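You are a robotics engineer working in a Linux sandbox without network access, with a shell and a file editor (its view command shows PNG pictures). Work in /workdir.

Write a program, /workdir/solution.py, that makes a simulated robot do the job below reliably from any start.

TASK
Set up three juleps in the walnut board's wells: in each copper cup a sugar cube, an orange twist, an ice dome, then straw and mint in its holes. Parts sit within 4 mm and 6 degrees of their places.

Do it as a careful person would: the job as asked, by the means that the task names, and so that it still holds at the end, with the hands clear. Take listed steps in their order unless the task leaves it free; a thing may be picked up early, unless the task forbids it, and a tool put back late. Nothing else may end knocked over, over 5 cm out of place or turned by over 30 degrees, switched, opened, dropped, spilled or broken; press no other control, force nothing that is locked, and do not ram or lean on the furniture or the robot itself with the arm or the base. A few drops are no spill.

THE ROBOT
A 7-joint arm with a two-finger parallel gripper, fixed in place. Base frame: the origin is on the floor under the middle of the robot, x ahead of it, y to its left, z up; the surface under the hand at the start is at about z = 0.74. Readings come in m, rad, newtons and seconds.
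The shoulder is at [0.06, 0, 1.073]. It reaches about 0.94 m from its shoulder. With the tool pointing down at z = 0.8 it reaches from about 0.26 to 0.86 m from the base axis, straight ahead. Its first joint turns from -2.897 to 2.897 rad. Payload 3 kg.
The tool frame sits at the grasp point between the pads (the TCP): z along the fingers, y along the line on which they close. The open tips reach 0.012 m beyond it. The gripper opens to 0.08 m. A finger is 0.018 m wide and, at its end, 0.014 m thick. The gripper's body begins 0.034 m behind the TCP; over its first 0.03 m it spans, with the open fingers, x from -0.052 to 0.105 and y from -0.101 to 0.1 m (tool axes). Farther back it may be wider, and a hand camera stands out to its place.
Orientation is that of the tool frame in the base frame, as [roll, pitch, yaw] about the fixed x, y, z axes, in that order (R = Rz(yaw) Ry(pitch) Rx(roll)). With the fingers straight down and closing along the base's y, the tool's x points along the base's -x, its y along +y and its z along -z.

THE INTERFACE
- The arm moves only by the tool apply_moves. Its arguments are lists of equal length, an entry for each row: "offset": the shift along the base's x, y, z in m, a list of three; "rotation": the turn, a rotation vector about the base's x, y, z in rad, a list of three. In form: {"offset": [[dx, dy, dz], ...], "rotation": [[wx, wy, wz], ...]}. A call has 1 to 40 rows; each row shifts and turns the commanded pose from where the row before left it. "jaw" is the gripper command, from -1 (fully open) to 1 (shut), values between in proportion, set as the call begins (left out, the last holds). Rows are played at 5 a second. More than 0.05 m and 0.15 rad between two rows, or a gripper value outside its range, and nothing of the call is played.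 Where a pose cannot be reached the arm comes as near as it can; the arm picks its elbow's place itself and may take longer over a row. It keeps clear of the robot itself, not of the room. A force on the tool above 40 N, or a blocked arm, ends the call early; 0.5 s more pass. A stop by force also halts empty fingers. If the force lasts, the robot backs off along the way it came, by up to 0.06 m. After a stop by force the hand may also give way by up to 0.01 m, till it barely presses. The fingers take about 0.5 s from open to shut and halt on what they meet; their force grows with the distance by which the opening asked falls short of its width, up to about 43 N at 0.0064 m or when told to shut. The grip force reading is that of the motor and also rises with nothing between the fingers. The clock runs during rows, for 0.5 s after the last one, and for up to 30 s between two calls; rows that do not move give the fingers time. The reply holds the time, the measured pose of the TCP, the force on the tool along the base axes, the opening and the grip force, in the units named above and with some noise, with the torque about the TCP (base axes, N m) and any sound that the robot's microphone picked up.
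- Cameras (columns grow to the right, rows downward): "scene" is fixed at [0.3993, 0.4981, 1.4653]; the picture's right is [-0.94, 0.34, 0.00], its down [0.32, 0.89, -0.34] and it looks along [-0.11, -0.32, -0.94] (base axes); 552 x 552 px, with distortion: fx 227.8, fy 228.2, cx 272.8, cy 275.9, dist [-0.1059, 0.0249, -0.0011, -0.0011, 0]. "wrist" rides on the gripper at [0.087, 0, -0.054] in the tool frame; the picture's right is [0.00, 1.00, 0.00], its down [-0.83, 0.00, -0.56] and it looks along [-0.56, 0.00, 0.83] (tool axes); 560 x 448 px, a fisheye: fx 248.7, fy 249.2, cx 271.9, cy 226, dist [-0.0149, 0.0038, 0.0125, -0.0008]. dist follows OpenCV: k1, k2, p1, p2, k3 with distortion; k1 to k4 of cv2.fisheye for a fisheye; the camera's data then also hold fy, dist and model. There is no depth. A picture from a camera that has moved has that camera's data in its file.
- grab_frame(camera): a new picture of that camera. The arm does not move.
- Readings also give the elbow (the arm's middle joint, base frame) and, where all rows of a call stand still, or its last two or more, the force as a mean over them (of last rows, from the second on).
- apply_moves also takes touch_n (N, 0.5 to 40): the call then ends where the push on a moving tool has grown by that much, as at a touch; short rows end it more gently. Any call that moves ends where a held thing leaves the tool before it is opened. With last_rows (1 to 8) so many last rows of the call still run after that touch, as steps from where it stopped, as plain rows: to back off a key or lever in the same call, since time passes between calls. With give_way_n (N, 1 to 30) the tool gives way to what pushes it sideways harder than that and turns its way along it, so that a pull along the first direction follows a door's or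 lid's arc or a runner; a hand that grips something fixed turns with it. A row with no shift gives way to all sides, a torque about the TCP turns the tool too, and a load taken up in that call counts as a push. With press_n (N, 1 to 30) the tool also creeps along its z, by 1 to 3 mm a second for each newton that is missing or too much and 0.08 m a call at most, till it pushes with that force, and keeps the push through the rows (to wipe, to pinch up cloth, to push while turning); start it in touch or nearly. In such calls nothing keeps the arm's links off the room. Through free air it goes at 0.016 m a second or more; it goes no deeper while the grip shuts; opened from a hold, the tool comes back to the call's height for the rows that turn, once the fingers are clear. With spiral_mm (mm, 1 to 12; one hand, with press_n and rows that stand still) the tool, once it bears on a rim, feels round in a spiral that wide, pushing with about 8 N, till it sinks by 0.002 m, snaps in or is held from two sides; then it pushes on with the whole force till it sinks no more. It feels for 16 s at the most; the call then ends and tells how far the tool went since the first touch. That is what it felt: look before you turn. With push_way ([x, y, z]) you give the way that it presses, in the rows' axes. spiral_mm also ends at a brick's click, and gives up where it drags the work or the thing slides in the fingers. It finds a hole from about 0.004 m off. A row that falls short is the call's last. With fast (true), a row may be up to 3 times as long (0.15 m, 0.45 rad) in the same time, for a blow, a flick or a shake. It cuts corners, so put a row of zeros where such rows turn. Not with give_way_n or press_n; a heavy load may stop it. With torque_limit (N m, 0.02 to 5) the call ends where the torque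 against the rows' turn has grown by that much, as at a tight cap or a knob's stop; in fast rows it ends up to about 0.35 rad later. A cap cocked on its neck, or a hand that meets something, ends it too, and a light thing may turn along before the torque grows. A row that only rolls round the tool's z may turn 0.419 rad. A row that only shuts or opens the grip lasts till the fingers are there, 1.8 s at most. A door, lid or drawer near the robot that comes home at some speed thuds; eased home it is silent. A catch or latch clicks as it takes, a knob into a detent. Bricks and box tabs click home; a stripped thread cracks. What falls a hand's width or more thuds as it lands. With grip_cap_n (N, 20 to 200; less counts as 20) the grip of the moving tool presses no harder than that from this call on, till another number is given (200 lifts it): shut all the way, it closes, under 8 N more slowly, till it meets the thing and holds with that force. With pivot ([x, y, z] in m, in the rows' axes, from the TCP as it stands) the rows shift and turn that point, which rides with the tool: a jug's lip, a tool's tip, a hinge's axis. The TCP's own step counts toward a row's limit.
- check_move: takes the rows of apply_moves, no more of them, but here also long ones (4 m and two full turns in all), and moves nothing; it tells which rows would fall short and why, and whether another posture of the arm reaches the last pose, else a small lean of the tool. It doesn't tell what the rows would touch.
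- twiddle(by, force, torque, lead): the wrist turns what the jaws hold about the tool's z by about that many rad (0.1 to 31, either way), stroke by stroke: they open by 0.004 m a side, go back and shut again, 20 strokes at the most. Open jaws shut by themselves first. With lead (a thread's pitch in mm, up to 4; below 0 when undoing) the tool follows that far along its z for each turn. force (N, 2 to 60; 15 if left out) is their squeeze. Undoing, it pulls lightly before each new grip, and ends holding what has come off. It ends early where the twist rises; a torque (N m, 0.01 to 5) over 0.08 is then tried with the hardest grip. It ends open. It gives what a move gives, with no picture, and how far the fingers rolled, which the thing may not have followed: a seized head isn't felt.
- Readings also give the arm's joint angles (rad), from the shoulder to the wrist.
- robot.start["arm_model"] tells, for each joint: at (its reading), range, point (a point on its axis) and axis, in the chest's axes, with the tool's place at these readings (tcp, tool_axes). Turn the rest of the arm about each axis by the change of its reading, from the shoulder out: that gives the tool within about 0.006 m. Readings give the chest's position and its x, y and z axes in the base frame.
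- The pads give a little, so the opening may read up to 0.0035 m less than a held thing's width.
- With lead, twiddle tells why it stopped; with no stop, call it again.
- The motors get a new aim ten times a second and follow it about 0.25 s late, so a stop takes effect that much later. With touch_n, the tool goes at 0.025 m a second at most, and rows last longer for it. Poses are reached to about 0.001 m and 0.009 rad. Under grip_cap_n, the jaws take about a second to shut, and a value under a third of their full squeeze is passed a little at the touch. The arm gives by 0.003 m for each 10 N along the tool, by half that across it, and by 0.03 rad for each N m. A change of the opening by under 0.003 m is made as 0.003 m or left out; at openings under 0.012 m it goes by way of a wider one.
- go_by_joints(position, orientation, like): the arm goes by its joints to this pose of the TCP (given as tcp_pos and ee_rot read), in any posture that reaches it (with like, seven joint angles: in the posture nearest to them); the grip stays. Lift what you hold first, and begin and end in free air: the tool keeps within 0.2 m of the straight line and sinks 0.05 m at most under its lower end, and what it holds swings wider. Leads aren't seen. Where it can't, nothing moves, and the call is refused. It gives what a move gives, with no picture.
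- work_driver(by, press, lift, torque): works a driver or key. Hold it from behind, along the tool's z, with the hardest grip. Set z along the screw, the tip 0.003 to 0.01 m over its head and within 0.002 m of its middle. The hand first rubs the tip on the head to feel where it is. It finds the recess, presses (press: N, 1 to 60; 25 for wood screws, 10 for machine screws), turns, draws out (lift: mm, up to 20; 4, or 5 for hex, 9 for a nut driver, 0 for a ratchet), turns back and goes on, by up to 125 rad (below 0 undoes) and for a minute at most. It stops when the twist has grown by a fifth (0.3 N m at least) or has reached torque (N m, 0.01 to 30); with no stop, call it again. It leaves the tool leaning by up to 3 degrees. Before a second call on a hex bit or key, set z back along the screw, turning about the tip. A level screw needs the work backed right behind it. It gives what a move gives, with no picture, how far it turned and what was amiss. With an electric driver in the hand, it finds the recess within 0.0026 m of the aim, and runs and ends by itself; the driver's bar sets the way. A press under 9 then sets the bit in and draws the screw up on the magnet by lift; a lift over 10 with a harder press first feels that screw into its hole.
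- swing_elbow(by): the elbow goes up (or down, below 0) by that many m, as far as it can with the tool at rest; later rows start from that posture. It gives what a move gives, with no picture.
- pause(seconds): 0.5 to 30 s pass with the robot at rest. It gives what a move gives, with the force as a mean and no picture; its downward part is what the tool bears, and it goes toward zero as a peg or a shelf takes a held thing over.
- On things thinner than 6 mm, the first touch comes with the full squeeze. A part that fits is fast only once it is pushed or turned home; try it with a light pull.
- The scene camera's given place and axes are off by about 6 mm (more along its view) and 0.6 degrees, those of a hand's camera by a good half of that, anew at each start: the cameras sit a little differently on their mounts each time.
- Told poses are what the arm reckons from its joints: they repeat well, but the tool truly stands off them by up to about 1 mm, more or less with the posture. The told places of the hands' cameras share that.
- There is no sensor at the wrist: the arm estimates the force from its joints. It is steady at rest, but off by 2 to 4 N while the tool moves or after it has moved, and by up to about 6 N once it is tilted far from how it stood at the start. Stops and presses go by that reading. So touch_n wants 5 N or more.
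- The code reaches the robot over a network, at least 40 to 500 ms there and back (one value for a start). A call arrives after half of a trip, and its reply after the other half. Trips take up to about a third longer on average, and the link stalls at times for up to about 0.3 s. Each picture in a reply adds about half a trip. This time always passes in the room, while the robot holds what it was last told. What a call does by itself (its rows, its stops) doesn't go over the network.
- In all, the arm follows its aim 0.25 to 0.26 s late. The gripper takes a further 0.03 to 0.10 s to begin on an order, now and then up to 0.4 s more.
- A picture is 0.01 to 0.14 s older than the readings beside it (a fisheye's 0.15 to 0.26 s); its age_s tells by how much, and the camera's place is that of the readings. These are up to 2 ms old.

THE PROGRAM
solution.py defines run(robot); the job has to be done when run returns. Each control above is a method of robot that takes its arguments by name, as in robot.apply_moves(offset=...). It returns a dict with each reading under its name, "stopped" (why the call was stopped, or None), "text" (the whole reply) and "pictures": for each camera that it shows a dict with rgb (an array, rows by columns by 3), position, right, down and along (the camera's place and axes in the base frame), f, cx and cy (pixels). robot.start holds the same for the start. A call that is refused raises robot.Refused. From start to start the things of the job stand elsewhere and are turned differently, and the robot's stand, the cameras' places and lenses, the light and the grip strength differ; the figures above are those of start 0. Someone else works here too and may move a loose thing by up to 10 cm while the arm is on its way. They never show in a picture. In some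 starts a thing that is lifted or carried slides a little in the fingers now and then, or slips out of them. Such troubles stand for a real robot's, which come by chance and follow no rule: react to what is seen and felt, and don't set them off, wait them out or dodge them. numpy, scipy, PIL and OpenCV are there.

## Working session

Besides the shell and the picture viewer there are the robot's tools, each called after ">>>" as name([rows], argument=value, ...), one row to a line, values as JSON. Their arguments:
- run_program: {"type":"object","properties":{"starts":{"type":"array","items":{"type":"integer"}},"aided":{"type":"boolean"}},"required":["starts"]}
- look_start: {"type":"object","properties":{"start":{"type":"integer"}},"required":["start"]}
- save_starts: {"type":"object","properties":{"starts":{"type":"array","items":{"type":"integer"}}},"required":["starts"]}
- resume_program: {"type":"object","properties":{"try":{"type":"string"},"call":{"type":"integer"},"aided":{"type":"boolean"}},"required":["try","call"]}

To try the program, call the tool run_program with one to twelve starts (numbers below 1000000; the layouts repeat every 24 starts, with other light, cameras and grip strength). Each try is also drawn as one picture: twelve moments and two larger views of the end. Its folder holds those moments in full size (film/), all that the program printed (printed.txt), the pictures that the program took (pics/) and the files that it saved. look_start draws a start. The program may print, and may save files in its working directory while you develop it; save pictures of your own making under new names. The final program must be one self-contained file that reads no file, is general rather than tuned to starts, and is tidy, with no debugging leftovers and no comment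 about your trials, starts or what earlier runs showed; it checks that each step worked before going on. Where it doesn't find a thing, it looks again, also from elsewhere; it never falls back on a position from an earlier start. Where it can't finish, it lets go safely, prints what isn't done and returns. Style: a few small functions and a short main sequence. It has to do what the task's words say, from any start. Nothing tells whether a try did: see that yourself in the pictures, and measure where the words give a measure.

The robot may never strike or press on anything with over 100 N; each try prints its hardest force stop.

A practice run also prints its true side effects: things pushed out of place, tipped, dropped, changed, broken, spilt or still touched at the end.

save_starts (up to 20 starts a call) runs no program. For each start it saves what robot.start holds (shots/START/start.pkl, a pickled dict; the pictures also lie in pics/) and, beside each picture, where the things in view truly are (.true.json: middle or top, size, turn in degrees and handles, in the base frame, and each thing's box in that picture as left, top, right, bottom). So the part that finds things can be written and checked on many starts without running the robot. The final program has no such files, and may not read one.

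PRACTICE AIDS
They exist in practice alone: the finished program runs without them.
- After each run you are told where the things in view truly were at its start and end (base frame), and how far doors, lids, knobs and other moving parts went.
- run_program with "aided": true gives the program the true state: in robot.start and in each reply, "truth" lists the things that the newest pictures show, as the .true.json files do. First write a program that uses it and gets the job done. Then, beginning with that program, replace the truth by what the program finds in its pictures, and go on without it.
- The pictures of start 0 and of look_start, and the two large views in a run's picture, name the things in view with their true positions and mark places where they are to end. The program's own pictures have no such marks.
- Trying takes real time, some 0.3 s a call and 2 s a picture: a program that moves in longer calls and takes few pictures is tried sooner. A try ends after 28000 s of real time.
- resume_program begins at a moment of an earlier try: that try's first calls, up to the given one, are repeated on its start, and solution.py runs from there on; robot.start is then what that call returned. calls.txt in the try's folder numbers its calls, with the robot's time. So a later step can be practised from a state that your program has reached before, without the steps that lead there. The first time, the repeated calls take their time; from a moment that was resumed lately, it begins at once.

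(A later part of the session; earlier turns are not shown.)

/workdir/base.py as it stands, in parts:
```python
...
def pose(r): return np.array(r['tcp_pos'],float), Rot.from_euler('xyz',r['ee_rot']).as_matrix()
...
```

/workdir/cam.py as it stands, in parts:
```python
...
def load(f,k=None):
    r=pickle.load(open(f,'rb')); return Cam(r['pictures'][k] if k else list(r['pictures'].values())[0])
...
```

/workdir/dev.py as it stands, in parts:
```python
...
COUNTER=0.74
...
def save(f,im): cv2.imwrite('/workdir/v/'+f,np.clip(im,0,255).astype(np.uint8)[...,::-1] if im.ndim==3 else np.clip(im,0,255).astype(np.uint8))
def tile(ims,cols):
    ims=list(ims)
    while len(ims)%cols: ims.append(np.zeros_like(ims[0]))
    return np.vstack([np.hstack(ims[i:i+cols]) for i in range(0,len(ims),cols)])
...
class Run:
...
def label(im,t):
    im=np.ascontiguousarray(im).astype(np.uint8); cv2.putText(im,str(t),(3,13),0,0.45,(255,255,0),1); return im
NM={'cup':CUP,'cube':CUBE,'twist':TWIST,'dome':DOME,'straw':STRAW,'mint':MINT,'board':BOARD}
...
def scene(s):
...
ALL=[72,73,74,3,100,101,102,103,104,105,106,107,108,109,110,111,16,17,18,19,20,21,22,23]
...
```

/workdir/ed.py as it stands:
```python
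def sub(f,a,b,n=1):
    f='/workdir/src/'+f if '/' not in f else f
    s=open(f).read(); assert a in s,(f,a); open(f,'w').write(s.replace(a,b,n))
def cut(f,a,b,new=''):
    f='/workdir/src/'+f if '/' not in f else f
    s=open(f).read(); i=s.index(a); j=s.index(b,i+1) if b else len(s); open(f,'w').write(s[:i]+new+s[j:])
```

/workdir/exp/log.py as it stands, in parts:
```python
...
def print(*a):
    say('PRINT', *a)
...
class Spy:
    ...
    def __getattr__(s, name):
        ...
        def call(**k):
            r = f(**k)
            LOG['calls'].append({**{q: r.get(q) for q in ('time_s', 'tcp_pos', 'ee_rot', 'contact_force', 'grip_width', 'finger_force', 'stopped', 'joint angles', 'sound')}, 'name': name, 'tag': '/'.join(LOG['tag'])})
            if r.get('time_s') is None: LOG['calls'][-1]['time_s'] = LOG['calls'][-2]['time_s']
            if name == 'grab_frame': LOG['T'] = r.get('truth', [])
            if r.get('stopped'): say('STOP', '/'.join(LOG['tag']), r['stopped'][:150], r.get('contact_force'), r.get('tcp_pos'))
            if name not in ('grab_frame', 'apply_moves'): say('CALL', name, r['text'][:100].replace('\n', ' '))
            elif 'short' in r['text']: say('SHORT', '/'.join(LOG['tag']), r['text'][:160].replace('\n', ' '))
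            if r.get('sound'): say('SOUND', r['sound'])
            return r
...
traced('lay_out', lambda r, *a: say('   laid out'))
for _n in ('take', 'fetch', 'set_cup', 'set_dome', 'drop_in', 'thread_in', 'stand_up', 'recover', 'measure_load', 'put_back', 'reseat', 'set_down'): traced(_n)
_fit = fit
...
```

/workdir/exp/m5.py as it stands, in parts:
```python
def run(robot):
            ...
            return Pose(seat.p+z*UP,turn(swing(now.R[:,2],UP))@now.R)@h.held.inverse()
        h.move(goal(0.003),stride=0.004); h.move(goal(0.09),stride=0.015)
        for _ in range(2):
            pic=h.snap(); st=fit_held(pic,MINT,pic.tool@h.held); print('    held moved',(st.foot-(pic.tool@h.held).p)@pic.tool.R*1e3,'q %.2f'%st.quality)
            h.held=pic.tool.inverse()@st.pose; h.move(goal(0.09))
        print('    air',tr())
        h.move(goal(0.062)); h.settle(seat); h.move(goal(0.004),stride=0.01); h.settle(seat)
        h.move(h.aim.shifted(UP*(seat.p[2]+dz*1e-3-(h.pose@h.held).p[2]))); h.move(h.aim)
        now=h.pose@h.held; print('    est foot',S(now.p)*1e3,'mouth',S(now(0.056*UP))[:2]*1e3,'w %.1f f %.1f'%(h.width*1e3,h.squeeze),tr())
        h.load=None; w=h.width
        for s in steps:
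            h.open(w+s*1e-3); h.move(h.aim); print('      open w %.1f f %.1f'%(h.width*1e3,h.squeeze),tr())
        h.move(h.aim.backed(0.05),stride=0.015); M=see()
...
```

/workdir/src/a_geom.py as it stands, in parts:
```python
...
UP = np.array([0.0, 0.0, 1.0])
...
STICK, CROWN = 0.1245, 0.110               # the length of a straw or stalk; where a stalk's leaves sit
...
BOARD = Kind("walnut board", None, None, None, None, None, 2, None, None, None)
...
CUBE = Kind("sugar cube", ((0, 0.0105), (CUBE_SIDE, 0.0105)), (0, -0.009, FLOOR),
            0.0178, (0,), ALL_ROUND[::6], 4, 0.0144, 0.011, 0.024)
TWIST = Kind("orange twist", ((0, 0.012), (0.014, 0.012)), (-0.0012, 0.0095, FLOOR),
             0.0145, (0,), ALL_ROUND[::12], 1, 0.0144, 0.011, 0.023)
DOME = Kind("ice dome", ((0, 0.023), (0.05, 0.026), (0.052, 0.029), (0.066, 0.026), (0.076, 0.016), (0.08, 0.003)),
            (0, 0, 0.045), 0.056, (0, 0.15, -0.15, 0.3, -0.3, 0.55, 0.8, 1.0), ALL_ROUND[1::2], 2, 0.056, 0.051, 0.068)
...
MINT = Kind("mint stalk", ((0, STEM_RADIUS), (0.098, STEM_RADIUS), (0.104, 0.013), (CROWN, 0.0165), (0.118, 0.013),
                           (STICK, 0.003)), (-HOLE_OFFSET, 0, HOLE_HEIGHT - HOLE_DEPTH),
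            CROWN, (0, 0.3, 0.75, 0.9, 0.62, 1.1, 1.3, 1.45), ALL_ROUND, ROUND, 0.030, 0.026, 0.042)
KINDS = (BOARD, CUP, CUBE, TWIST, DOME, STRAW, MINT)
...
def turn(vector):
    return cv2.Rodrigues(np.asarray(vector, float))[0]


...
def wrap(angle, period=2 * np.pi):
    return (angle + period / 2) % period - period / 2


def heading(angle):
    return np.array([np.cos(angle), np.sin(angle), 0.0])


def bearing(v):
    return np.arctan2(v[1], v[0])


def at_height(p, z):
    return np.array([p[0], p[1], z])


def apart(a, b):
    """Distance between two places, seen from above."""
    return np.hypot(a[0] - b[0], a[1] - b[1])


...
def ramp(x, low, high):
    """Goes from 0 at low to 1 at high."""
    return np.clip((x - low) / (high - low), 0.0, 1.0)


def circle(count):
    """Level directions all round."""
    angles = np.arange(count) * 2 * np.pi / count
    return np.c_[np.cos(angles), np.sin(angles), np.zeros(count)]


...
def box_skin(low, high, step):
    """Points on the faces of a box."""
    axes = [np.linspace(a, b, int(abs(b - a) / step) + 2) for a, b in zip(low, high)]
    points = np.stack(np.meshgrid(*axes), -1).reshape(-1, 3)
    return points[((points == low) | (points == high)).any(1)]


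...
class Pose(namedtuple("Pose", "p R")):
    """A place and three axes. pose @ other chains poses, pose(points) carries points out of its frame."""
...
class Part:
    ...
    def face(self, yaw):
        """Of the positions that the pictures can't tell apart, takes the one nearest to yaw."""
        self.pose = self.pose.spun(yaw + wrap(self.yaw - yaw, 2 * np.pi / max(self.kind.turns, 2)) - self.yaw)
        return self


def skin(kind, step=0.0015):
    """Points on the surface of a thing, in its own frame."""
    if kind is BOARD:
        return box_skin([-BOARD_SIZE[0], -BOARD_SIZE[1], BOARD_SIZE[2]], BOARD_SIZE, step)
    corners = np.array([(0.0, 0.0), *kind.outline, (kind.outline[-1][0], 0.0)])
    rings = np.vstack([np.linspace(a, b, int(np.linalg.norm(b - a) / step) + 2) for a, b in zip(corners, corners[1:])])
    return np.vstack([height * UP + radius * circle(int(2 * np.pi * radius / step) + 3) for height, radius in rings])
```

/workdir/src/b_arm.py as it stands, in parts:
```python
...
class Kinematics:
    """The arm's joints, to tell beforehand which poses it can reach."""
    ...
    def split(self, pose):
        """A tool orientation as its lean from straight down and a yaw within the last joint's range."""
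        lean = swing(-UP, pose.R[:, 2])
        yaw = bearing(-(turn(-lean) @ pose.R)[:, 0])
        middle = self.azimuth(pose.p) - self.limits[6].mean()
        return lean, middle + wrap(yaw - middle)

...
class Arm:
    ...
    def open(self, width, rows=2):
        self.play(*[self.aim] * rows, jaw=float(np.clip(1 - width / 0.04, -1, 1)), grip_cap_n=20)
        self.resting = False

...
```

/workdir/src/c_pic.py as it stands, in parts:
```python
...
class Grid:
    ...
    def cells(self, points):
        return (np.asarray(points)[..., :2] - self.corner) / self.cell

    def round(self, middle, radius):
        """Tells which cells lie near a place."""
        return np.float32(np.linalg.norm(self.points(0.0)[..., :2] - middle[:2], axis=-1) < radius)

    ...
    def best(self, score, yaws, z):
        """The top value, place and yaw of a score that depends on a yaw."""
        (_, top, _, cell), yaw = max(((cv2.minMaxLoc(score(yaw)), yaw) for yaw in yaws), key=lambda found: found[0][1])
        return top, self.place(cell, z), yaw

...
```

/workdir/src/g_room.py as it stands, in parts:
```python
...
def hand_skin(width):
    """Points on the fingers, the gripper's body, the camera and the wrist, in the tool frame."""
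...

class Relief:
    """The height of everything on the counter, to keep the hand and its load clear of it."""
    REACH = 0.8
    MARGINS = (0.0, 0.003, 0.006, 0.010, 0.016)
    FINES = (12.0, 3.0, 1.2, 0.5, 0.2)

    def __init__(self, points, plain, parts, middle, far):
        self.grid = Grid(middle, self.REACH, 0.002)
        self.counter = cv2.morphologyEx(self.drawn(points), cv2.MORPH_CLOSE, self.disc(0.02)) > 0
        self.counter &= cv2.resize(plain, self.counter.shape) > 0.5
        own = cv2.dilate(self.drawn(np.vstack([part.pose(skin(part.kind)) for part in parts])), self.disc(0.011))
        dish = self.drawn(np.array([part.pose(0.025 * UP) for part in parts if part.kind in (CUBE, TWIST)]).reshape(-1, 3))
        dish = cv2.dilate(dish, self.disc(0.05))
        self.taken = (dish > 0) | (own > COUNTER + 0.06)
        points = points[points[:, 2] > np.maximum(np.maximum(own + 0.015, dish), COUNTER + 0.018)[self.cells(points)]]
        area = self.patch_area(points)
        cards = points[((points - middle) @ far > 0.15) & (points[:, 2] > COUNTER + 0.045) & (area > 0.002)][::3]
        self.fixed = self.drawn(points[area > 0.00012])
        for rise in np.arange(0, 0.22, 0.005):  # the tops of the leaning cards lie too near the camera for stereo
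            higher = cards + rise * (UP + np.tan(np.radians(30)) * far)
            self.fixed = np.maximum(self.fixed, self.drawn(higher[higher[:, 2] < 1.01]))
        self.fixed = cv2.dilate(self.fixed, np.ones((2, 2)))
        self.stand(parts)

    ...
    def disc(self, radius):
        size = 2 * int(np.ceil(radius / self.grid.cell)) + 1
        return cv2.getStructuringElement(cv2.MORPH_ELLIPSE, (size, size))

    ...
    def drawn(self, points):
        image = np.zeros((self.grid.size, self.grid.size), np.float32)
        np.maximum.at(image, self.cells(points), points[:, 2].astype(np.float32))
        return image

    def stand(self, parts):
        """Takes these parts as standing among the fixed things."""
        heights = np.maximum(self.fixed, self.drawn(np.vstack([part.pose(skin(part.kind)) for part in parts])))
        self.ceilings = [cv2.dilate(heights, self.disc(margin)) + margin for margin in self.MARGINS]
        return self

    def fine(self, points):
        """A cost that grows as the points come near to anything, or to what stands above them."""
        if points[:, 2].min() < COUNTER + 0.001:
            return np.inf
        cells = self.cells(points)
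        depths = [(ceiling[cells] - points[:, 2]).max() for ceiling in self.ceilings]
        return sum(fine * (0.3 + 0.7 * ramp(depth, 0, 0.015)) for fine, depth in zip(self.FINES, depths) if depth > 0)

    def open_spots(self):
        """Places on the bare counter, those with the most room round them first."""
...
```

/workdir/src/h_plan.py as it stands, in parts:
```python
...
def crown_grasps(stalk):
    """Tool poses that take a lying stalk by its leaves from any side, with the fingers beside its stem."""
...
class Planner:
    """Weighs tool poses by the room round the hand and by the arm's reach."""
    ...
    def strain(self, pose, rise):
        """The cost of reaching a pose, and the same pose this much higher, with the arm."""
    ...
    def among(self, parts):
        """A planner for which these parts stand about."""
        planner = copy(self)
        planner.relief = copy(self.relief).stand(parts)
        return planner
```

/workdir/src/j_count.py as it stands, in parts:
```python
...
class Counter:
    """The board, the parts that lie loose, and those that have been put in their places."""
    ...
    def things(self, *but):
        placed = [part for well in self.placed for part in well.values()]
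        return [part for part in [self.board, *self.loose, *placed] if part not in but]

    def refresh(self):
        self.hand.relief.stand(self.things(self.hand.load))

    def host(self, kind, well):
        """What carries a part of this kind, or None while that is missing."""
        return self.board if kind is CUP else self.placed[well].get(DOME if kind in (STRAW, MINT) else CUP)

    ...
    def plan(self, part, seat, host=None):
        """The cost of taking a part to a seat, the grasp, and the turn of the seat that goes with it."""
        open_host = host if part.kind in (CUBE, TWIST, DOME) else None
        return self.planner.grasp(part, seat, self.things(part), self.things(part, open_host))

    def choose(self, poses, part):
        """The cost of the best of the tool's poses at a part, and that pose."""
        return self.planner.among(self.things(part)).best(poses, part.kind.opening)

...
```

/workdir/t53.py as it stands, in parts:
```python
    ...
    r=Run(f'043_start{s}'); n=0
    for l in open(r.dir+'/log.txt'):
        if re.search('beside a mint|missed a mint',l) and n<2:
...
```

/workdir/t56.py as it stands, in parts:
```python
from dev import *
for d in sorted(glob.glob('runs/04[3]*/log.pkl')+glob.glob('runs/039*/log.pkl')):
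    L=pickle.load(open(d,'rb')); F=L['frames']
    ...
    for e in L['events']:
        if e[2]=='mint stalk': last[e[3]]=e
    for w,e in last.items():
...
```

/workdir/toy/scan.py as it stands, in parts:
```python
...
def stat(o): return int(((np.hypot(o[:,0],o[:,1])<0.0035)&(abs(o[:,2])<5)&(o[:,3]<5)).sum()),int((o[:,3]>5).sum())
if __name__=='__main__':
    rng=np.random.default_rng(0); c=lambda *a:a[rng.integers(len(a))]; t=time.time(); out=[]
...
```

```bash
cd /workdir; cat > t57.py <<'E'
from dev import *
for d in sorted(glob.glob('runs/04[3]*/log.pkl')):
    r=Run(d.split('/')[1]); F=r.F; L=r.L
    lines=[l for l in open(r.dir+'/log.txt') if 'inspect mint' in l]
    ev=[e for e in L['events'] if e[2]=='mint stalk']
    for e,l in zip(ev,lines):
        seat=Pose(*e[4]); f=F[e[1]-5]
        if f['tag']!='stand_up' or not f['load']: continue
        H=Pose(f['p'],f['R'])@Pose(*f['held'])
        t=min((t for t in f['truth'] if 'mint' in t['name']),key=lambda t:apart(t['centre'],seat.p))
        dm=min((t for t in f['truth'] if 'dome' in t['name']),key=lambda t:apart(t['centre'],seat.p),default=None)
        hole=np.array(dm['centre'])-0.0125*heading(bearing(seat.R[:,0])+wrap(np.radians(dm['yaw'])-bearing(seat.R[:,0]),np.pi)) if dm else seat.p*np.nan
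        c=L['calls'][f['call']-2]; c2=L['calls'][f['call']]
        print(d[14:17],e[3],'est foot',(H.p-seat.p)@seat.R*1e3,'lean',np.degrees(H.R[:,2]@seat.R)[:2],'| true-est',((t['centre']-H(0.062*UP))@seat.R*1e3).round(0),t['tilt'],'hole',((hole-seat.p)@seat.R*1e3)[:2].round(0),'Fz',c['contact_force'][2],'w %.1f>%.1f %.0f'%(c['grip_width']*1e3,c2['grip_width']*1e3,c2['finger_force']),'=>',l.split('seen')[1].replace('  ',' ').split('yaw')[0].strip(),l.split()[-3])
E
python3 t57.py | sed 's/  */ /g; s/\[ /[/g; s/ \]/]/g'
```

```text
100 2 est foot [0.4 -0.05 0.14] lean [-1.74 0.42] | true-est [1. -1. 0.] 1 hole [-86. 0.] Fz 0.9 w 28.8>30.4 3 => foot [2.4 -0.8 0.] mid [-3.7 0.1 -0.3] 5.6
102 2 est foot [-0.84 -1.11 1.72] lean [-1.5 0.29] | true-est [-1. -1. -1.] 1 hole [-1. -1.] Fz 9.2 w 30.1>31.9 4 => foot [1.9 -3.5 0.] mid [-3.8 2.3 -0.5] 7.6
102 2 est foot [0.13 0.36 -0.05] lean [-1.48 0.3] | true-est [0. -1. 0.] 2 hole [-1. -1.] Fz 3.3 w 30.1>31.9 3 => foot [2.2 0. 0.] mid [-3.5 0.7 -0.3] 5.3
103 1 est foot [0.08 0.28 -0.01] lean [-1.49 -0.19] | true-est [1. -1. 1.] 2 hole [1. -1.] Fz 0.4 w 29.8>31.8 3 => foot [2.2 -0.2 0.] mid [-1.7 -0.1 -0.1] 3.6
104 2 est foot [0.31 -0.38 0.08] lean [-1.56 0.28] | true-est [-1. -1. -1.] 2 hole [1. -1.] Fz 1.3 w 29.1>31.0 3 => foot [0.4 -0.7 0.] mid [-2.8 -0.3 -0.1] 3.0
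104 1 est foot [0.18 0.33 0.02] lean [-1.42 -0.05] | true-est [1. -1. -1.] 0 hole [2. 0.] Fz 3.7 w 29.0>30.9 4 => foot [4.3 -0. 0.] mid [-2.1 -0.9 -0.3] 5.9
104 1 est foot [-0.03 0.21 0.23] lean [-1.35 0.06] | true-est [0. -1. -0.] 1 hole [-0. -0.] Fz 2.0 w 29.1>31.0 2 => foot [0.5 2.9 0.] mid [-2.9 -3.1 -0.4] 6.4
104 1 est foot [-0.03 0.08 0.03] lean [-1.58 -0.11] | true-est [2. -1. -1.] 0 hole [-1. 1.] Fz 1.9 w 29.1>31.0 2 => foot [2.2 3.5 0.] mid [-3.4 -2.5 -0.5] 7.6
104 1 est foot [0.77 0.11 -0.23] lean [-1.32 0.02] | true-est [-0. -2. -1.] 1 hole [-1. 1.] Fz 5.6 w 29.0>30.7 2 => foot [-2.2 3.7 0.] mid [3.3 -2.1 -0.5] 7.4
104 1 est foot [0.14 -0.04 -0.17] lean [-1.48 -0.06] | true-est [0. -1. -1.] 1 hole [-0. -0.] Fz 3.7 w 29.0>30.7 2 => foot [-2.1 3.2 0.] mid [3.6 -2.4 -0.5] 7.4
104 1 est foot [-0.31 -0.12 -0.34] lean [-1.41 -0.13] | true-est [1. -2. -0.] 1 hole [1. 1.] Fz 2.3 w 28.6>29.4 28 => foot [-1.1 3.9 0.] mid [4.1 -2.4 -0.5] 7.6
104 1 est foot [-0.19 -0.11 -0.14] lean [-1.53 -0.22] | true-est [1. -1. -1.] 1 hole [1. 1.] Fz 2.8 w 27.7>27.7 6 => foot [-2. 1.1 0.] mid [3.5 -2.1 -0.3] 6.0
104 1 est foot [0.09 -0.08 -0.11] lean [-1.53 -0.03] | true-est [2. -1. -1.] 1 hole [-0. -1.] Fz 1.2 w 27.5>27.5 8 => foot [-0.6 3. 0.] mid [-0.3 -3.6 -0.3] 6.1
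107 2 est foot [-0.35 -0.01 -0.61] lean [-1.52 -0.18] | true-est [25. 195. -125.] 88 hole [-0. -1.] Fz -2.4 w 28.9>30.8 2 => foot [-4.5 0.5 0.] mid [1.4 -3.4 -0.4] 6.5
107 2 est foot [0.71 -0.13 0.05] lean [-1.39 0.05] | true-est [24. 195. -126.] 88 hole [-1. -2.] Fz -1.9 w 28.9>29.6 7 => foot [-3.1 1.7 0.] mid [1.3 -3.8 -0.4] 6.4
107 2 est foot [0.38 -0.44 -0.22] lean [-1.17 -0.19] | true-est [24. 195. -125.] 88 hole [-1. 0.] Fz 1.9 w 28.9>30.4 2 => foot [-4. 2.9 0.] mid [1.6 -2.7 -0.5] 7.3
107 2 est foot [-0.02 0.71 0.23] lean [-1.35 0.22] | true-est [24. 193. -126.] 88 hole [-1. 0.] Fz -1.7 w 28.9>30.8 3 => foot [-3.1 -0.6 0.] mid [1.2 2.7 -0.2] 5.0
108 1 est foot [-0.29 0.41 0.35] lean [-1.49 0.] | true-est [2. -0. -1.] 1 hole [-0. 1.] Fz -1.6 w 28.8>30.6 3 => foot [-3.7 -0.2 0.] mid [2.3 0.2 -0.3] 5.6
109 1 est foot [0.31 0.43 -0.12] lean [-1.25 0.19] | true-est [0. 1. 1.] 3 hole [0. -2.] Fz -0.7 w 30.2>31.9 2 => foot [3.1 -0.8 0.] mid [-2.6 0. -0.3] 5.4
110 2 est foot [-0.03 0.05 -0.03] lean [-1.44 0.02] | true-est [-1. -1. -0.] 1 hole [-0. 1.] Fz 2.4 w 30.0>33.0 0 => foot [-0.2 0.1 0.] mid [-2.2 -0.3 -0.] 1.9
110 0 est foot [-0.25 -0.42 0.23] lean [-1.27 0.25] | true-est [93. 3. 0.] 5 hole [-2. -1.] Fz 1.6 w 30.0>29.4 22 => foot [-3.7 0.3 0.] mid [1.3 -0.5 -0.2] 4.7
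111 2 est foot [0.01 -0.04 -0.17] lean [-1.38 -0.04] | true-est [1. 0. 1.] 2 hole [1. 1.] Fz 2.7 w 29.1>30.0 27 => foot [3.5 -0.2 0.] mid [-2.6 -0. -0.3] 5.7
111 1 est foot [0.47 -0.12 -0.45] lean [-1.43 0.14] | true-est [1. 0. 1.] 3 hole [0. 0.] Fz 2.1 w 29.4>31.5 3 => foot [3.2 -0.2 0.] mid [-2.7 0. -0.3] 5.4
111 0 est foot [0.11 -0.07 0.22] lean [-1.24 -0.04] | true-est [87. 1. 0.] 5 hole [89. 1.] Fz 0.8 w 28.8>30.6 3 => foot [-2.2 -0. 0.] mid [1.2 -0. -0.1] 3.1
```

```bash
cd /workdir; cat > t58.py <<'E'
from dev import *
for d in sorted(glob.glob('runs/04[3]*/log.pkl')):
    L=pickle.load(open(d,'rb')); F=L['frames']
    B=[t for f in F for t in f['truth'] if 'board' in t['name']][-1]
    out=''
    for kind in ('copper cup','ice dome'):
        last={}
        for e in L['events']:
            if e[2]==kind: last[e[3]]=e
        for w,e in last.items():
            seat=Pose(*e[4]); nom=np.array(B['centre'])+seat.R[:,0]*(w-1)*0.088
            t=e[5]
            if t and apart(t['centre'],nom)<0.01: out+=' (%.1f,%.1f%s)'%(*((t['centre']-nom)@seat.R*1e3)[:2],'' if kind[0]=='c' else ',%d°'%np.degrees(wrap(np.radians(t['yaw']-B['yaw']),np.pi)))
        out+=' |'
    print(d[14:17],out)
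E
python3 t58.py; grep -h "inspect ice" runs/043_start10[0-4]/log.txt | sed 's/.*seen//; s/mid.*yaw/yaw/' | head -14
```

```text
100  (-0.0,0.1) (0.0,0.0) | (0.1,1.4,1°) |
101  | |
102  (-1.0,0.6) (-1.0,1.0) (-1.0,-0.6) | (-2.0,0.7,-1°) (-1.9,2.1,0°) (-2.0,-0.6,0°) |
103  (0.0,0.5) (-1.0,0.0) (-1.0,0.5) | (0.0,0.5,0°) (0.0,0.0,0°) (-1.0,0.5,0°) |
104  (0.6,-0.0) (0.0,0.0) (0.1,1.2) | (1.4,1.1,0°) (-0.2,1.0,0°) (0.1,1.2,0°) |
105  (0.0,0.5) (0.0,0.0) (-0.0,-0.5) | (0.0,0.0,1°) (0.9,1.6,1°) |
106  (0.7,0.1) (0.0,0.0) (-0.7,-0.1) | (1.7,-0.0,-1°) (0.0,0.0,0°) |
107  (-1.7,-0.1) (-1.4,0.0) | (0.4,-2.2,0°) (-2.1,-0.7,0°) |
108  (0.5,-0.5) (1.4,0.1) (0.9,0.6) | (-0.2,0.1,0°) (1.4,0.1,0°) (0.2,-0.1,0°) |
109  (-0.8,0.2) (-0.7,0.8) (-0.6,-0.1) | (-0.9,-1.2,0°) (0.1,1.4,0°) |
110  (0.4,-0.9) (0.0,0.0) (-0.4,0.9) | (1.1,-0.2,0°) (-0.4,0.9,0°) |
111  (-1.0,-0.9) (-1.0,0.0) (-1.0,-1.0) | (-1.0,-0.9,0°) (0.0,0.0,0°) |
 foot [-0.4 -0.1 -0.2] yaw -0.0 tilt 0.0 q 1.00
 foot [1.  1.1 0.3] yaw -0.0 tilt 0.0 q 1.00
 foot [-0.9  0.1 -0.3] yaw -0.5 tilt 0.0 q 1.00
 foot [-1.1 -0.   0.4] yaw -0.1 tilt 0.0 q 1.00
 foot [-0.8  0.8 -0.3] yaw -0.4 tilt 0.0 q 1.00
 foot [ 0.3 -0.1 -1.6] yaw 0.3 tilt 0.0 q 1.00
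 foot [0.1 0.3 0. ] yaw 0.2 tilt 0.0 q 1.00
 foot [ 0.3  0.1 -1. ] yaw 0.2 tilt 0.0 q 1.00
 foot [ 0.4  0.8 -0.1] yaw 0.0 tilt 0.0 q 1.00
 foot [-0.8  0.3 -0.2] yaw -0.5 tilt 0.0 q 1.00
 foot [-0.3 -0.2 -0.2] yaw -0.4 tilt 0.0 q 1.00
```

```bash
cd /workdir; cat > t59.py <<'E'
from dev import *
for d in sorted(glob.glob('runs/04[3]*/log.pkl')+glob.glob('runs/039*/log.pkl')):
    L=pickle.load(open(d,'rb')); F=L['frames']; C=L['calls']
    for l in open(d.replace('pkl','txt')):
        if 'slipped' in l:
            c=int(l.split()[0]); name=l.split(' a ')[1].split(' slipped')[0]; key=NM and [k for k in NM if k in name][0]
            f0=[f for f in F if f['call']<=c][-1]
            before=[np.array(t['centre']) for t in f0['truth'] if key in t['name'] and 'block' not in t['name']]
            after=[f for f in F if f['call']>c][:3]; new=None
            for f in after:
                for t in f['truth']:
                    if key in t['name'] and 'block' not in t['name'] and all(np.linalg.norm(t['centre']-b)>0.004 for b in before):
                        if new is None or apart(t['centre'],C[c-1]['tcp_pos'])<apart(new['centre'],C[c-1]['tcp_pos']): new=t
            print(d[5:8],d[14:17],c,key,C[c-1]['tag'],'z %.3f'%C[c-1]['tcp_pos'][2],new and 'dist %.0f z %.3f tilt %d'%(apart(new['centre'],C[c-1]['tcp_pos'])*1e3,new['centre'][2],new['tilt']))
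E
python3 t59.py
```

```text
039 73/ 180 cup set_in z 0.875 dist 1 z 0.799 tilt 0
039 81/ 134 cup fetch z 0.875 dist 60 z 0.768 tilt 87
039 81/ 167 cup fetch z 0.872 dist 52 z 0.768 tilt 87
043 101 787 cup fetch/look_closely z 0.930 dist 357 z 0.799 tilt 0
043 101 1319 cup fetch/look_closely z 0.960 dist 293 z 0.804 tilt 13
043 107 478 cup set_in/measure_load z 0.859 dist 27 z 0.787 tilt 0
043 109 1142 dome set_in z 0.922 None
043 111 1347 mint lay_out/set_down z 0.895 None
```

```bash
cd /workdir; for s in 100 101 102 103 104 105 106 107 108 109 110 111; do echo "== $s: $(grep -E "PRINT|left the tool" runs/043_start$s/log.txt | sed 's/.*PRINT //; s/^ *\([0-9]*\).*STOP \([^ ]*\).*left the tool.*/LEFT \2@\1/' | grep -v "not done" | sort | uniq -c | sed 's/^ *//' | tr '\n' ';')"; done; tail -3 runs/043_start106/printed.txt
```

```text
== 100: 6 a copper cup caught on a rim;1 a copper cup is out of reach;1 a copper cup isn't where it was;1 a straw doesn't hang as it should;3 a straw isn't where it was;14 there is no room to lay a mint stalk out;
== 101: 14 a copper cup caught on a rim;1 a copper cup didn't arrive in its place;2 a copper cup slipped from the fingers;1 no copper cup can be found;1 the arm met something on its way;10 the arm was stopped on its way;
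== 102: 14 a mint stalk is out of reach;1 a mint stalk isn't where it was;1 the arm was stopped on its way;
== 103: 1 a copper cup caught on a rim;1 a copper cup isn't where it was;1 the arm was stopped on its way;3 the fingers met something beside a mint stalk;1 the fingers missed a straw;13 there is no room to stand a mint stalk up;
== 104: 1 a copper cup caught on a rim;1 a copper cup isn't where it was;14 a mint stalk is out of reach;1 a orange twist is out of reach;1 a sugar cube is out of reach;3 the fingers met something beside a mint stalk;
== 105: 41 there is no room to lay a mint stalk out;
== 106: 1 LEFT lay_out/fetch/take/grip@1561;3 a copper cup caught on a rim;1 a ice dome didn't arrive in its place;2 a mint stalk didn't arrive in its place;2 a mint stalk isn't where it was;2 a straw didn't arrive in its place;2 a straw isn't where it was;1 no ice dome can be found;1 no straw can be found;2 the fingers missed a mint stalk;5 there is no room to lay a mint stalk out;12 there is no room to stand a mint stalk up;
== 107: 1 LEFT recover/put_back/set_down@118;1 LEFT set_in/measure_load@478;12 a copper cup caught on a rim;1 a copper cup isn't where it was;1 a copper cup slipped from the fingers;1 a ice dome isn't where it was;4 a mint stalk is out of reach;2 a mint stalk isn't where it was;2 a straw doesn't find its hole;2 a straw isn't where it was;1 no copper cup can be found;1 no straw can be found;1 the arm was stopped on its way;1 the fingers met something beside a ice dome;6 the fingers met something beside a mint stalk;1 the fingers missed a mint stalk;
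== 108: 14 a mint stalk is out of reach;1 a mint stalk isn't where it was;2 a straw doesn't hang as it should;10 a straw isn't where it was;2 no straw can be found;1 the fingers missed a mint stalk;
== 109: 1 LEFT set_in@1142;1 a ice dome slipped from the fingers;4 a mint stalk isn't where it was;1 a straw isn't where it was;1 no ice dome can be found;4 the fingers missed a mint stalk;
== 110: 1 a straw didn't arrive in its place;1 a sugar cube isn't where it was;1 no straw can be found;2 the fingers met something beside a mint stalk;3 the fingers missed a straw;
== 111: 1 LEFT lay_out/set_down@1347;1 a mint stalk slipped from the fingers;
```

```bash
cd /workdir; python3 - <<'E'
from ed import *
sub('g_room.py','''class Relief:
''','''def tray_rim(parts, margin, height):
    """Points on the rim of the low tray in which these parts lie."""
    if len(parts) < 2:
        return np.zeros((0, 3))
    middle, size, angle = cv2.minAreaRect(np.float32([part.foot[:2] for part in parts]))
    half = np.r_[np.divide(size, 2) + margin, 0.0]
    points = box_skin(-half, half, 0.0015)
    points = points[(np.abs(points) > half - 0.005)[:, :2].any(1)]
    return Pose(at_height(middle, COUNTER + height), turn(np.radians(angle) * UP))(points)


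class Relief:
''')
sub('g_room.py','''        dish = self.drawn(np.array([part.pose(0.025 * UP) for part in parts if part.kind in (CUBE, TWIST)]).reshape(-1, 3))
        dish = cv2.dilate(dish, self.disc(0.05))
''','''        small, domes = ([part for part in parts if part.kind in kinds] for kinds in ((CUBE, TWIST), (DOME,)))
        self.rims = self.drawn(np.vstack([tray_rim(small, 0.028, 0.009), tray_rim(domes, 0.039, 0.012)]))
        dish = cv2.dilate(self.drawn(np.reshape([part.pose(0.025 * UP) for part in small], (-1, 3))), self.disc(0.05))
''')
sub('g_room.py','''    def stand(self, parts):
        """Takes these parts as standing among the fixed things."""
        heights = np.maximum(self.fixed, self.drawn(np.vstack([part.pose(skin(part.kind)) for part in parts])))
''','''    def stand(self, parts):
        """Takes these parts as standing among the fixed things."""
        heights = np.maximum(self.fixed, self.drawn(np.vstack([part.pose(skin(part.kind)) for part in parts])))
''')
sub('g_room.py','''        depths = [(ceiling[cells] - points[:, 2]).max() for ceiling in self.ceilings]
        return sum(fine * (0.3 + 0.7 * ramp(depth, 0, 0.015)) for fine, depth in zip(self.FINES, depths) if depth > 0)
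''','''        depths = [(ceiling[cells] - points[:, 2]).max() for ceiling in self.ceilings]
        return (sum(fine * (0.3 + 0.7 * ramp(depth, 0, 0.015)) for fine, depth in zip(self.FINES, depths) if depth > 0)
                + 2 * ramp((self.rims[cells] - points[:, 2]).max(), 0.002, 0.006))
''')
E
cat > t60.py <<'E'
from dev import *
class Fake: pass
def setup(s):
    d,parts=scene(s); o,n=d['o'],d['n']; h=Fake(); h.joints=Kinematics(d['start']); h.load=None
    c=Counter(h,o,n); c.board=parts[0].face(n-np.pi/2); c.loose=[p.face(n-np.pi/2) if p.kind in(CUBE,TWIST,DOME) else p for p in parts[1:] if p.kind is not BOARD]
    h.relief=Relief(d['points'],d['plain'],c.things(),o,heading(n)); c.planner=Planner(h.joints,h.relief)
    return c
def put(c,p,kind,w): p.pose=c.seat(kind,w); c.loose.remove(p); c.placed[w][kind]=p; c.refresh()
if __name__=='__main__':
  for s in ALL[int(sys.argv[1])::2]:
    c=setup(s); t=time.time(); txt=''
    for kind in KINDS[1:]:
        txt+=' '+kind.name.split()[-1][:2].upper()
        for w in (2,1,0):
            seat=c.seat(kind,w); L=[p for p in c.loose if p.kind is kind]
            if not L: txt+=' -'; continue
            cost,g,spin,p=min([(*c.plan(p,seat,c.host(kind,w)),p) for p in L],key=lambda x:x[0])
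            if kind is MINT and cost>3.5:
                cc,p=min([(c.choose(crown_grasps(p),p)[0],p) for p in L],key=lambda x:x[0]); txt+=' [%.1f/%.1f]'%(cost,cc)
            else: txt+=' %.1f'%cost
            put(c,p,kind,w)
    print('%2d'%(s%24),txt,flush=True)
E
export OMP_NUM_THREADS=1; time (python3 t60.py 0 > o0 & python3 t60.py 1 > o1; wait); sort -n o0 o1
```

```text
 0  CU 0.0 0.0 0.0 CU 2.5 2.6 4.5 TW 3.0 0.3 2.8 DO 0.2 0.7 0.8 ST 0.0 0.0 0.0 ST 1.0 [inf/0.8] [inf/inf]
 1  CU 0.0 0.2 1.0 CU 2.5 2.5 0.4 TW 3.0 0.3 3.4 DO 0.2 2.7 1.1 ST 0.0 0.0 0.0 ST 0.8 [inf/0.0] [inf/7.6]
 2  CU 0.0 0.0 1.4 CU 2.6 0.0 2.3 TW 3.0 0.3 3.6 DO 0.0 0.0 0.0 ST 0.2 0.2 0.2 ST [12.1/0.0] [inf/0.2] [inf/inf]
 3  CU 0.0 0.0 0.2 CU 2.5 2.5 0.9 TW 3.0 0.3 2.5 DO 0.2 0.2 0.4 ST 0.7 0.9 0.8 ST 0.8 0.8 [inf/8.6]
 4  CU 0.0 0.0 0.5 CU 1.3 2.6 0.2 TW 3.0 0.3 0.3 DO 0.0 0.0 0.3 ST 0.0 0.0 0.0 ST 1.6 [12.1/8.2] [inf/inf]
 5  CU 0.0 0.0 0.0 CU 2.5 2.5 0.4 TW 3.0 0.3 7.1 DO 0.2 0.2 0.2 ST 0.0 0.0 0.0 ST 1.0 [inf/3.7] [inf/inf]
 6  CU 0.0 0.0 0.2 CU 2.5 0.0 0.4 TW 3.0 0.4 3.4 DO 0.0 0.0 0.0 ST 0.0 0.0 0.0 ST 0.7 3.0 [inf/inf]
 7  CU 0.0 0.0 0.0 CU 2.5 2.6 0.4 TW 3.0 0.3 1.1 DO 0.0 0.0 0.0 ST 0.0 0.0 0.0 ST 3.0 [9.0/0.1] [7.9/0.8]
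 8  CU 0.0 0.0 0.3 CU 1.3 2.5 inf TW 3.0 0.3 inf DO 0.0 0.0 0.6 ST 0.0 0.0 0.2 ST [3.6/0.0] [4.1/0.6] [4.1/1.5]
 9  CU 0.0 0.0 0.2 CU 2.5 2.6 2.9 TW 3.0 0.3 2.9 DO 0.0 0.0 0.0 ST 0.0 0.0 0.0 ST [4.2/0.1] [inf/inf] [inf/2.3]
10  CU 0.0 0.0 0.0 CU 2.5 2.6 0.5 TW 3.0 0.3 6.6 DO 0.0 0.0 0.0 ST 0.2 0.0 0.0 ST [4.7/0.0] [4.7/0.0] [inf/0.5]
11  CU 0.0 0.0 0.0 CU 2.5 0.0 0.4 TW 3.0 0.3 3.8 DO 0.2 0.4 0.9 ST 0.4 0.4 0.2 ST 0.7 [inf/1.6] [inf/inf]
12  CU 0.0 0.0 0.5 CU 2.5 2.5 0.4 TW 3.0 0.3 8.7 DO 0.0 0.0 0.2 ST 0.0 0.0 0.0 ST 2.9 [inf/0.9] [inf/inf]
13  CU 0.0 0.0 0.2 CU 2.5 2.5 0.1 TW 3.0 0.3 1.0 DO 0.0 0.0 0.0 ST 0.0 0.0 0.0 ST 0.2 [inf/0.0] [inf/0.1]
14  CU 0.0 0.0 1.2 CU 2.6 0.0 2.3 TW 3.0 0.3 7.4 DO 0.0 0.0 0.0 ST 0.2 0.2 0.2 ST 1.3 2.0 [5.1/2.7]
15  CU 0.0 0.0 0.0 CU 2.5 2.5 0.7 TW 3.0 0.3 1.5 DO 0.2 0.2 0.7 ST 0.0 0.0 0.0 ST 2.5 2.9 [inf/1.5]
16  CU 0.0 0.0 0.0 CU 2.6 0.1 0.7 TW 3.0 0.3 0.3 DO 0.0 0.0 0.0 ST 0.0 0.0 0.0 ST [inf/0.0] [inf/10.4] [inf/inf]
17  CU 0.0 0.0 0.0 CU 2.5 2.5 0.0 TW 3.3 3.3 0.0 DO 0.0 0.2 0.2 ST 0.0 0.0 0.0 ST 1.1 [inf/6.5] [inf/inf]
18  CU 0.0 0.0 0.0 CU 2.6 0.0 0.4 TW 3.0 0.3 7.3 DO 0.0 0.0 0.0 ST 0.0 0.0 0.0 ST 1.0 [15.1/0.0] [inf/inf]
19  CU 0.0 0.0 2.4 CU 2.5 0.0 0.1 TW 3.3 3.4 inf DO 0.0 0.0 0.0 ST 0.0 0.0 0.0 ST 1.6 [inf/0.0] [inf/8.6]
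20  CU 0.0 0.0 0.0 CU 2.5 2.5 0.2 TW 3.0 0.3 0.4 DO 0.0 0.0 0.0 ST 0.5 0.8 1.3 ST 0.7 [inf/0.1] [inf/6.1]
21  CU 0.0 0.0 0.5 CU 2.5 2.5 0.1 TW 3.0 0.3 2.7 DO 0.0 0.0 0.2 ST 0.0 0.0 0.0 ST 1.6 [inf/0.0] [inf/4.9]
22  CU 0.0 0.0 0.0 CU 2.5 3.1 4.9 TW 3.3 inf inf DO 0.0 0.0 0.0 ST 0.0 0.0 0.0 ST 0.1 1.0 [inf/3.9]
23  CU 0.2 0.0 0.0 CU inf 1.1 - TW inf 3.0 0.3 DO 0.5 0.0 0.0 ST 0.2 0.0 0.0 ST [inf/0.0] [inf/0.0] [inf/2.7]
real	2m13.568s
user	4m20.900s
sys	0m3.143s
```

```bash
cd /workdir; cat > t61.py <<'E'
from t60 import *
ims=[]
for s in ALL:
    if s%24 not in (0,1,2,3,4,5,6,9,11,12,16,17,18,19,20): continue
    c=setup(s)
    for kind in KINDS[1:6]:
        for w in (2,1,0):
            L=[p for p in c.loose if p.kind is kind]
            if L: put(c,L[0],kind,w)
    for p in [p for p in c.loose if p.kind is MINT]:
        pl=c.planner.among(c.things(*c.loose)); hand=hand_skin(0.042); G=crown_grasps(p)
        cs=np.array([pl.cost(g,hand) for g in G])
        if pl.best(G,0.042)[0]<5: continue
        k=np.argsort(cs); g=G[k[0]]; reach=[i for i in k[:40] if np.isfinite(pl.strain(G[i],0.025))]
        if reach: g=G[reach[0]]
        mid=p.pose(CROWN*UP); N=150; cell=0.001; v,u=np.mgrid[-N:N,-N:N]*cell
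        X,Y=heading(c.far-np.pi/2),heading(c.far)
        H=pl.relief.ceilings[0][pl.relief.cells(mid+u[...,None]*X-v[...,None]*Y)]-COUNTER
        im=np.ascontiguousarray(np.where(H[...,None]>0,cv2.applyColorMap(np.uint8(np.clip(H/0.12*255,0,255)),cv2.COLORMAP_JET)[...,::-1],200).astype(np.uint8))
        px=lambda q:(int(N+(q-mid)@X/cell),int(N-(q-mid)@Y/cell))
        pts=g(hand); hit=pl.relief.ceilings[0][pl.relief.cells(pts)]>pts[:,2]
        for q in pts[(hand[:,2]>-0.045)][::3]: cv2.circle(im,px(q),0,(0,0,0))
        for q in pts[hit]: cv2.circle(im,px(q),1,(255,0,255))
        cv2.line(im,px(p.foot),px(mid),(0,160,0),2); cv2.circle(im,px(mid),15,(0,160,0),1)
        ims.append(label(im,'%d r%.2f z%.0f c%.1f/%s'%(s%24,apart(mid,c.hand.joints.shoulder),(mid[2]-COUNTER)*1e3,cs.min(),reach and '%.1f'%cs[reach[0]])))
save('hard.png',tile(ims,6))
E
time python3 t61.py
```

```text
real	0m26.335s
user	0m26.197s
sys	0m0.231s
```

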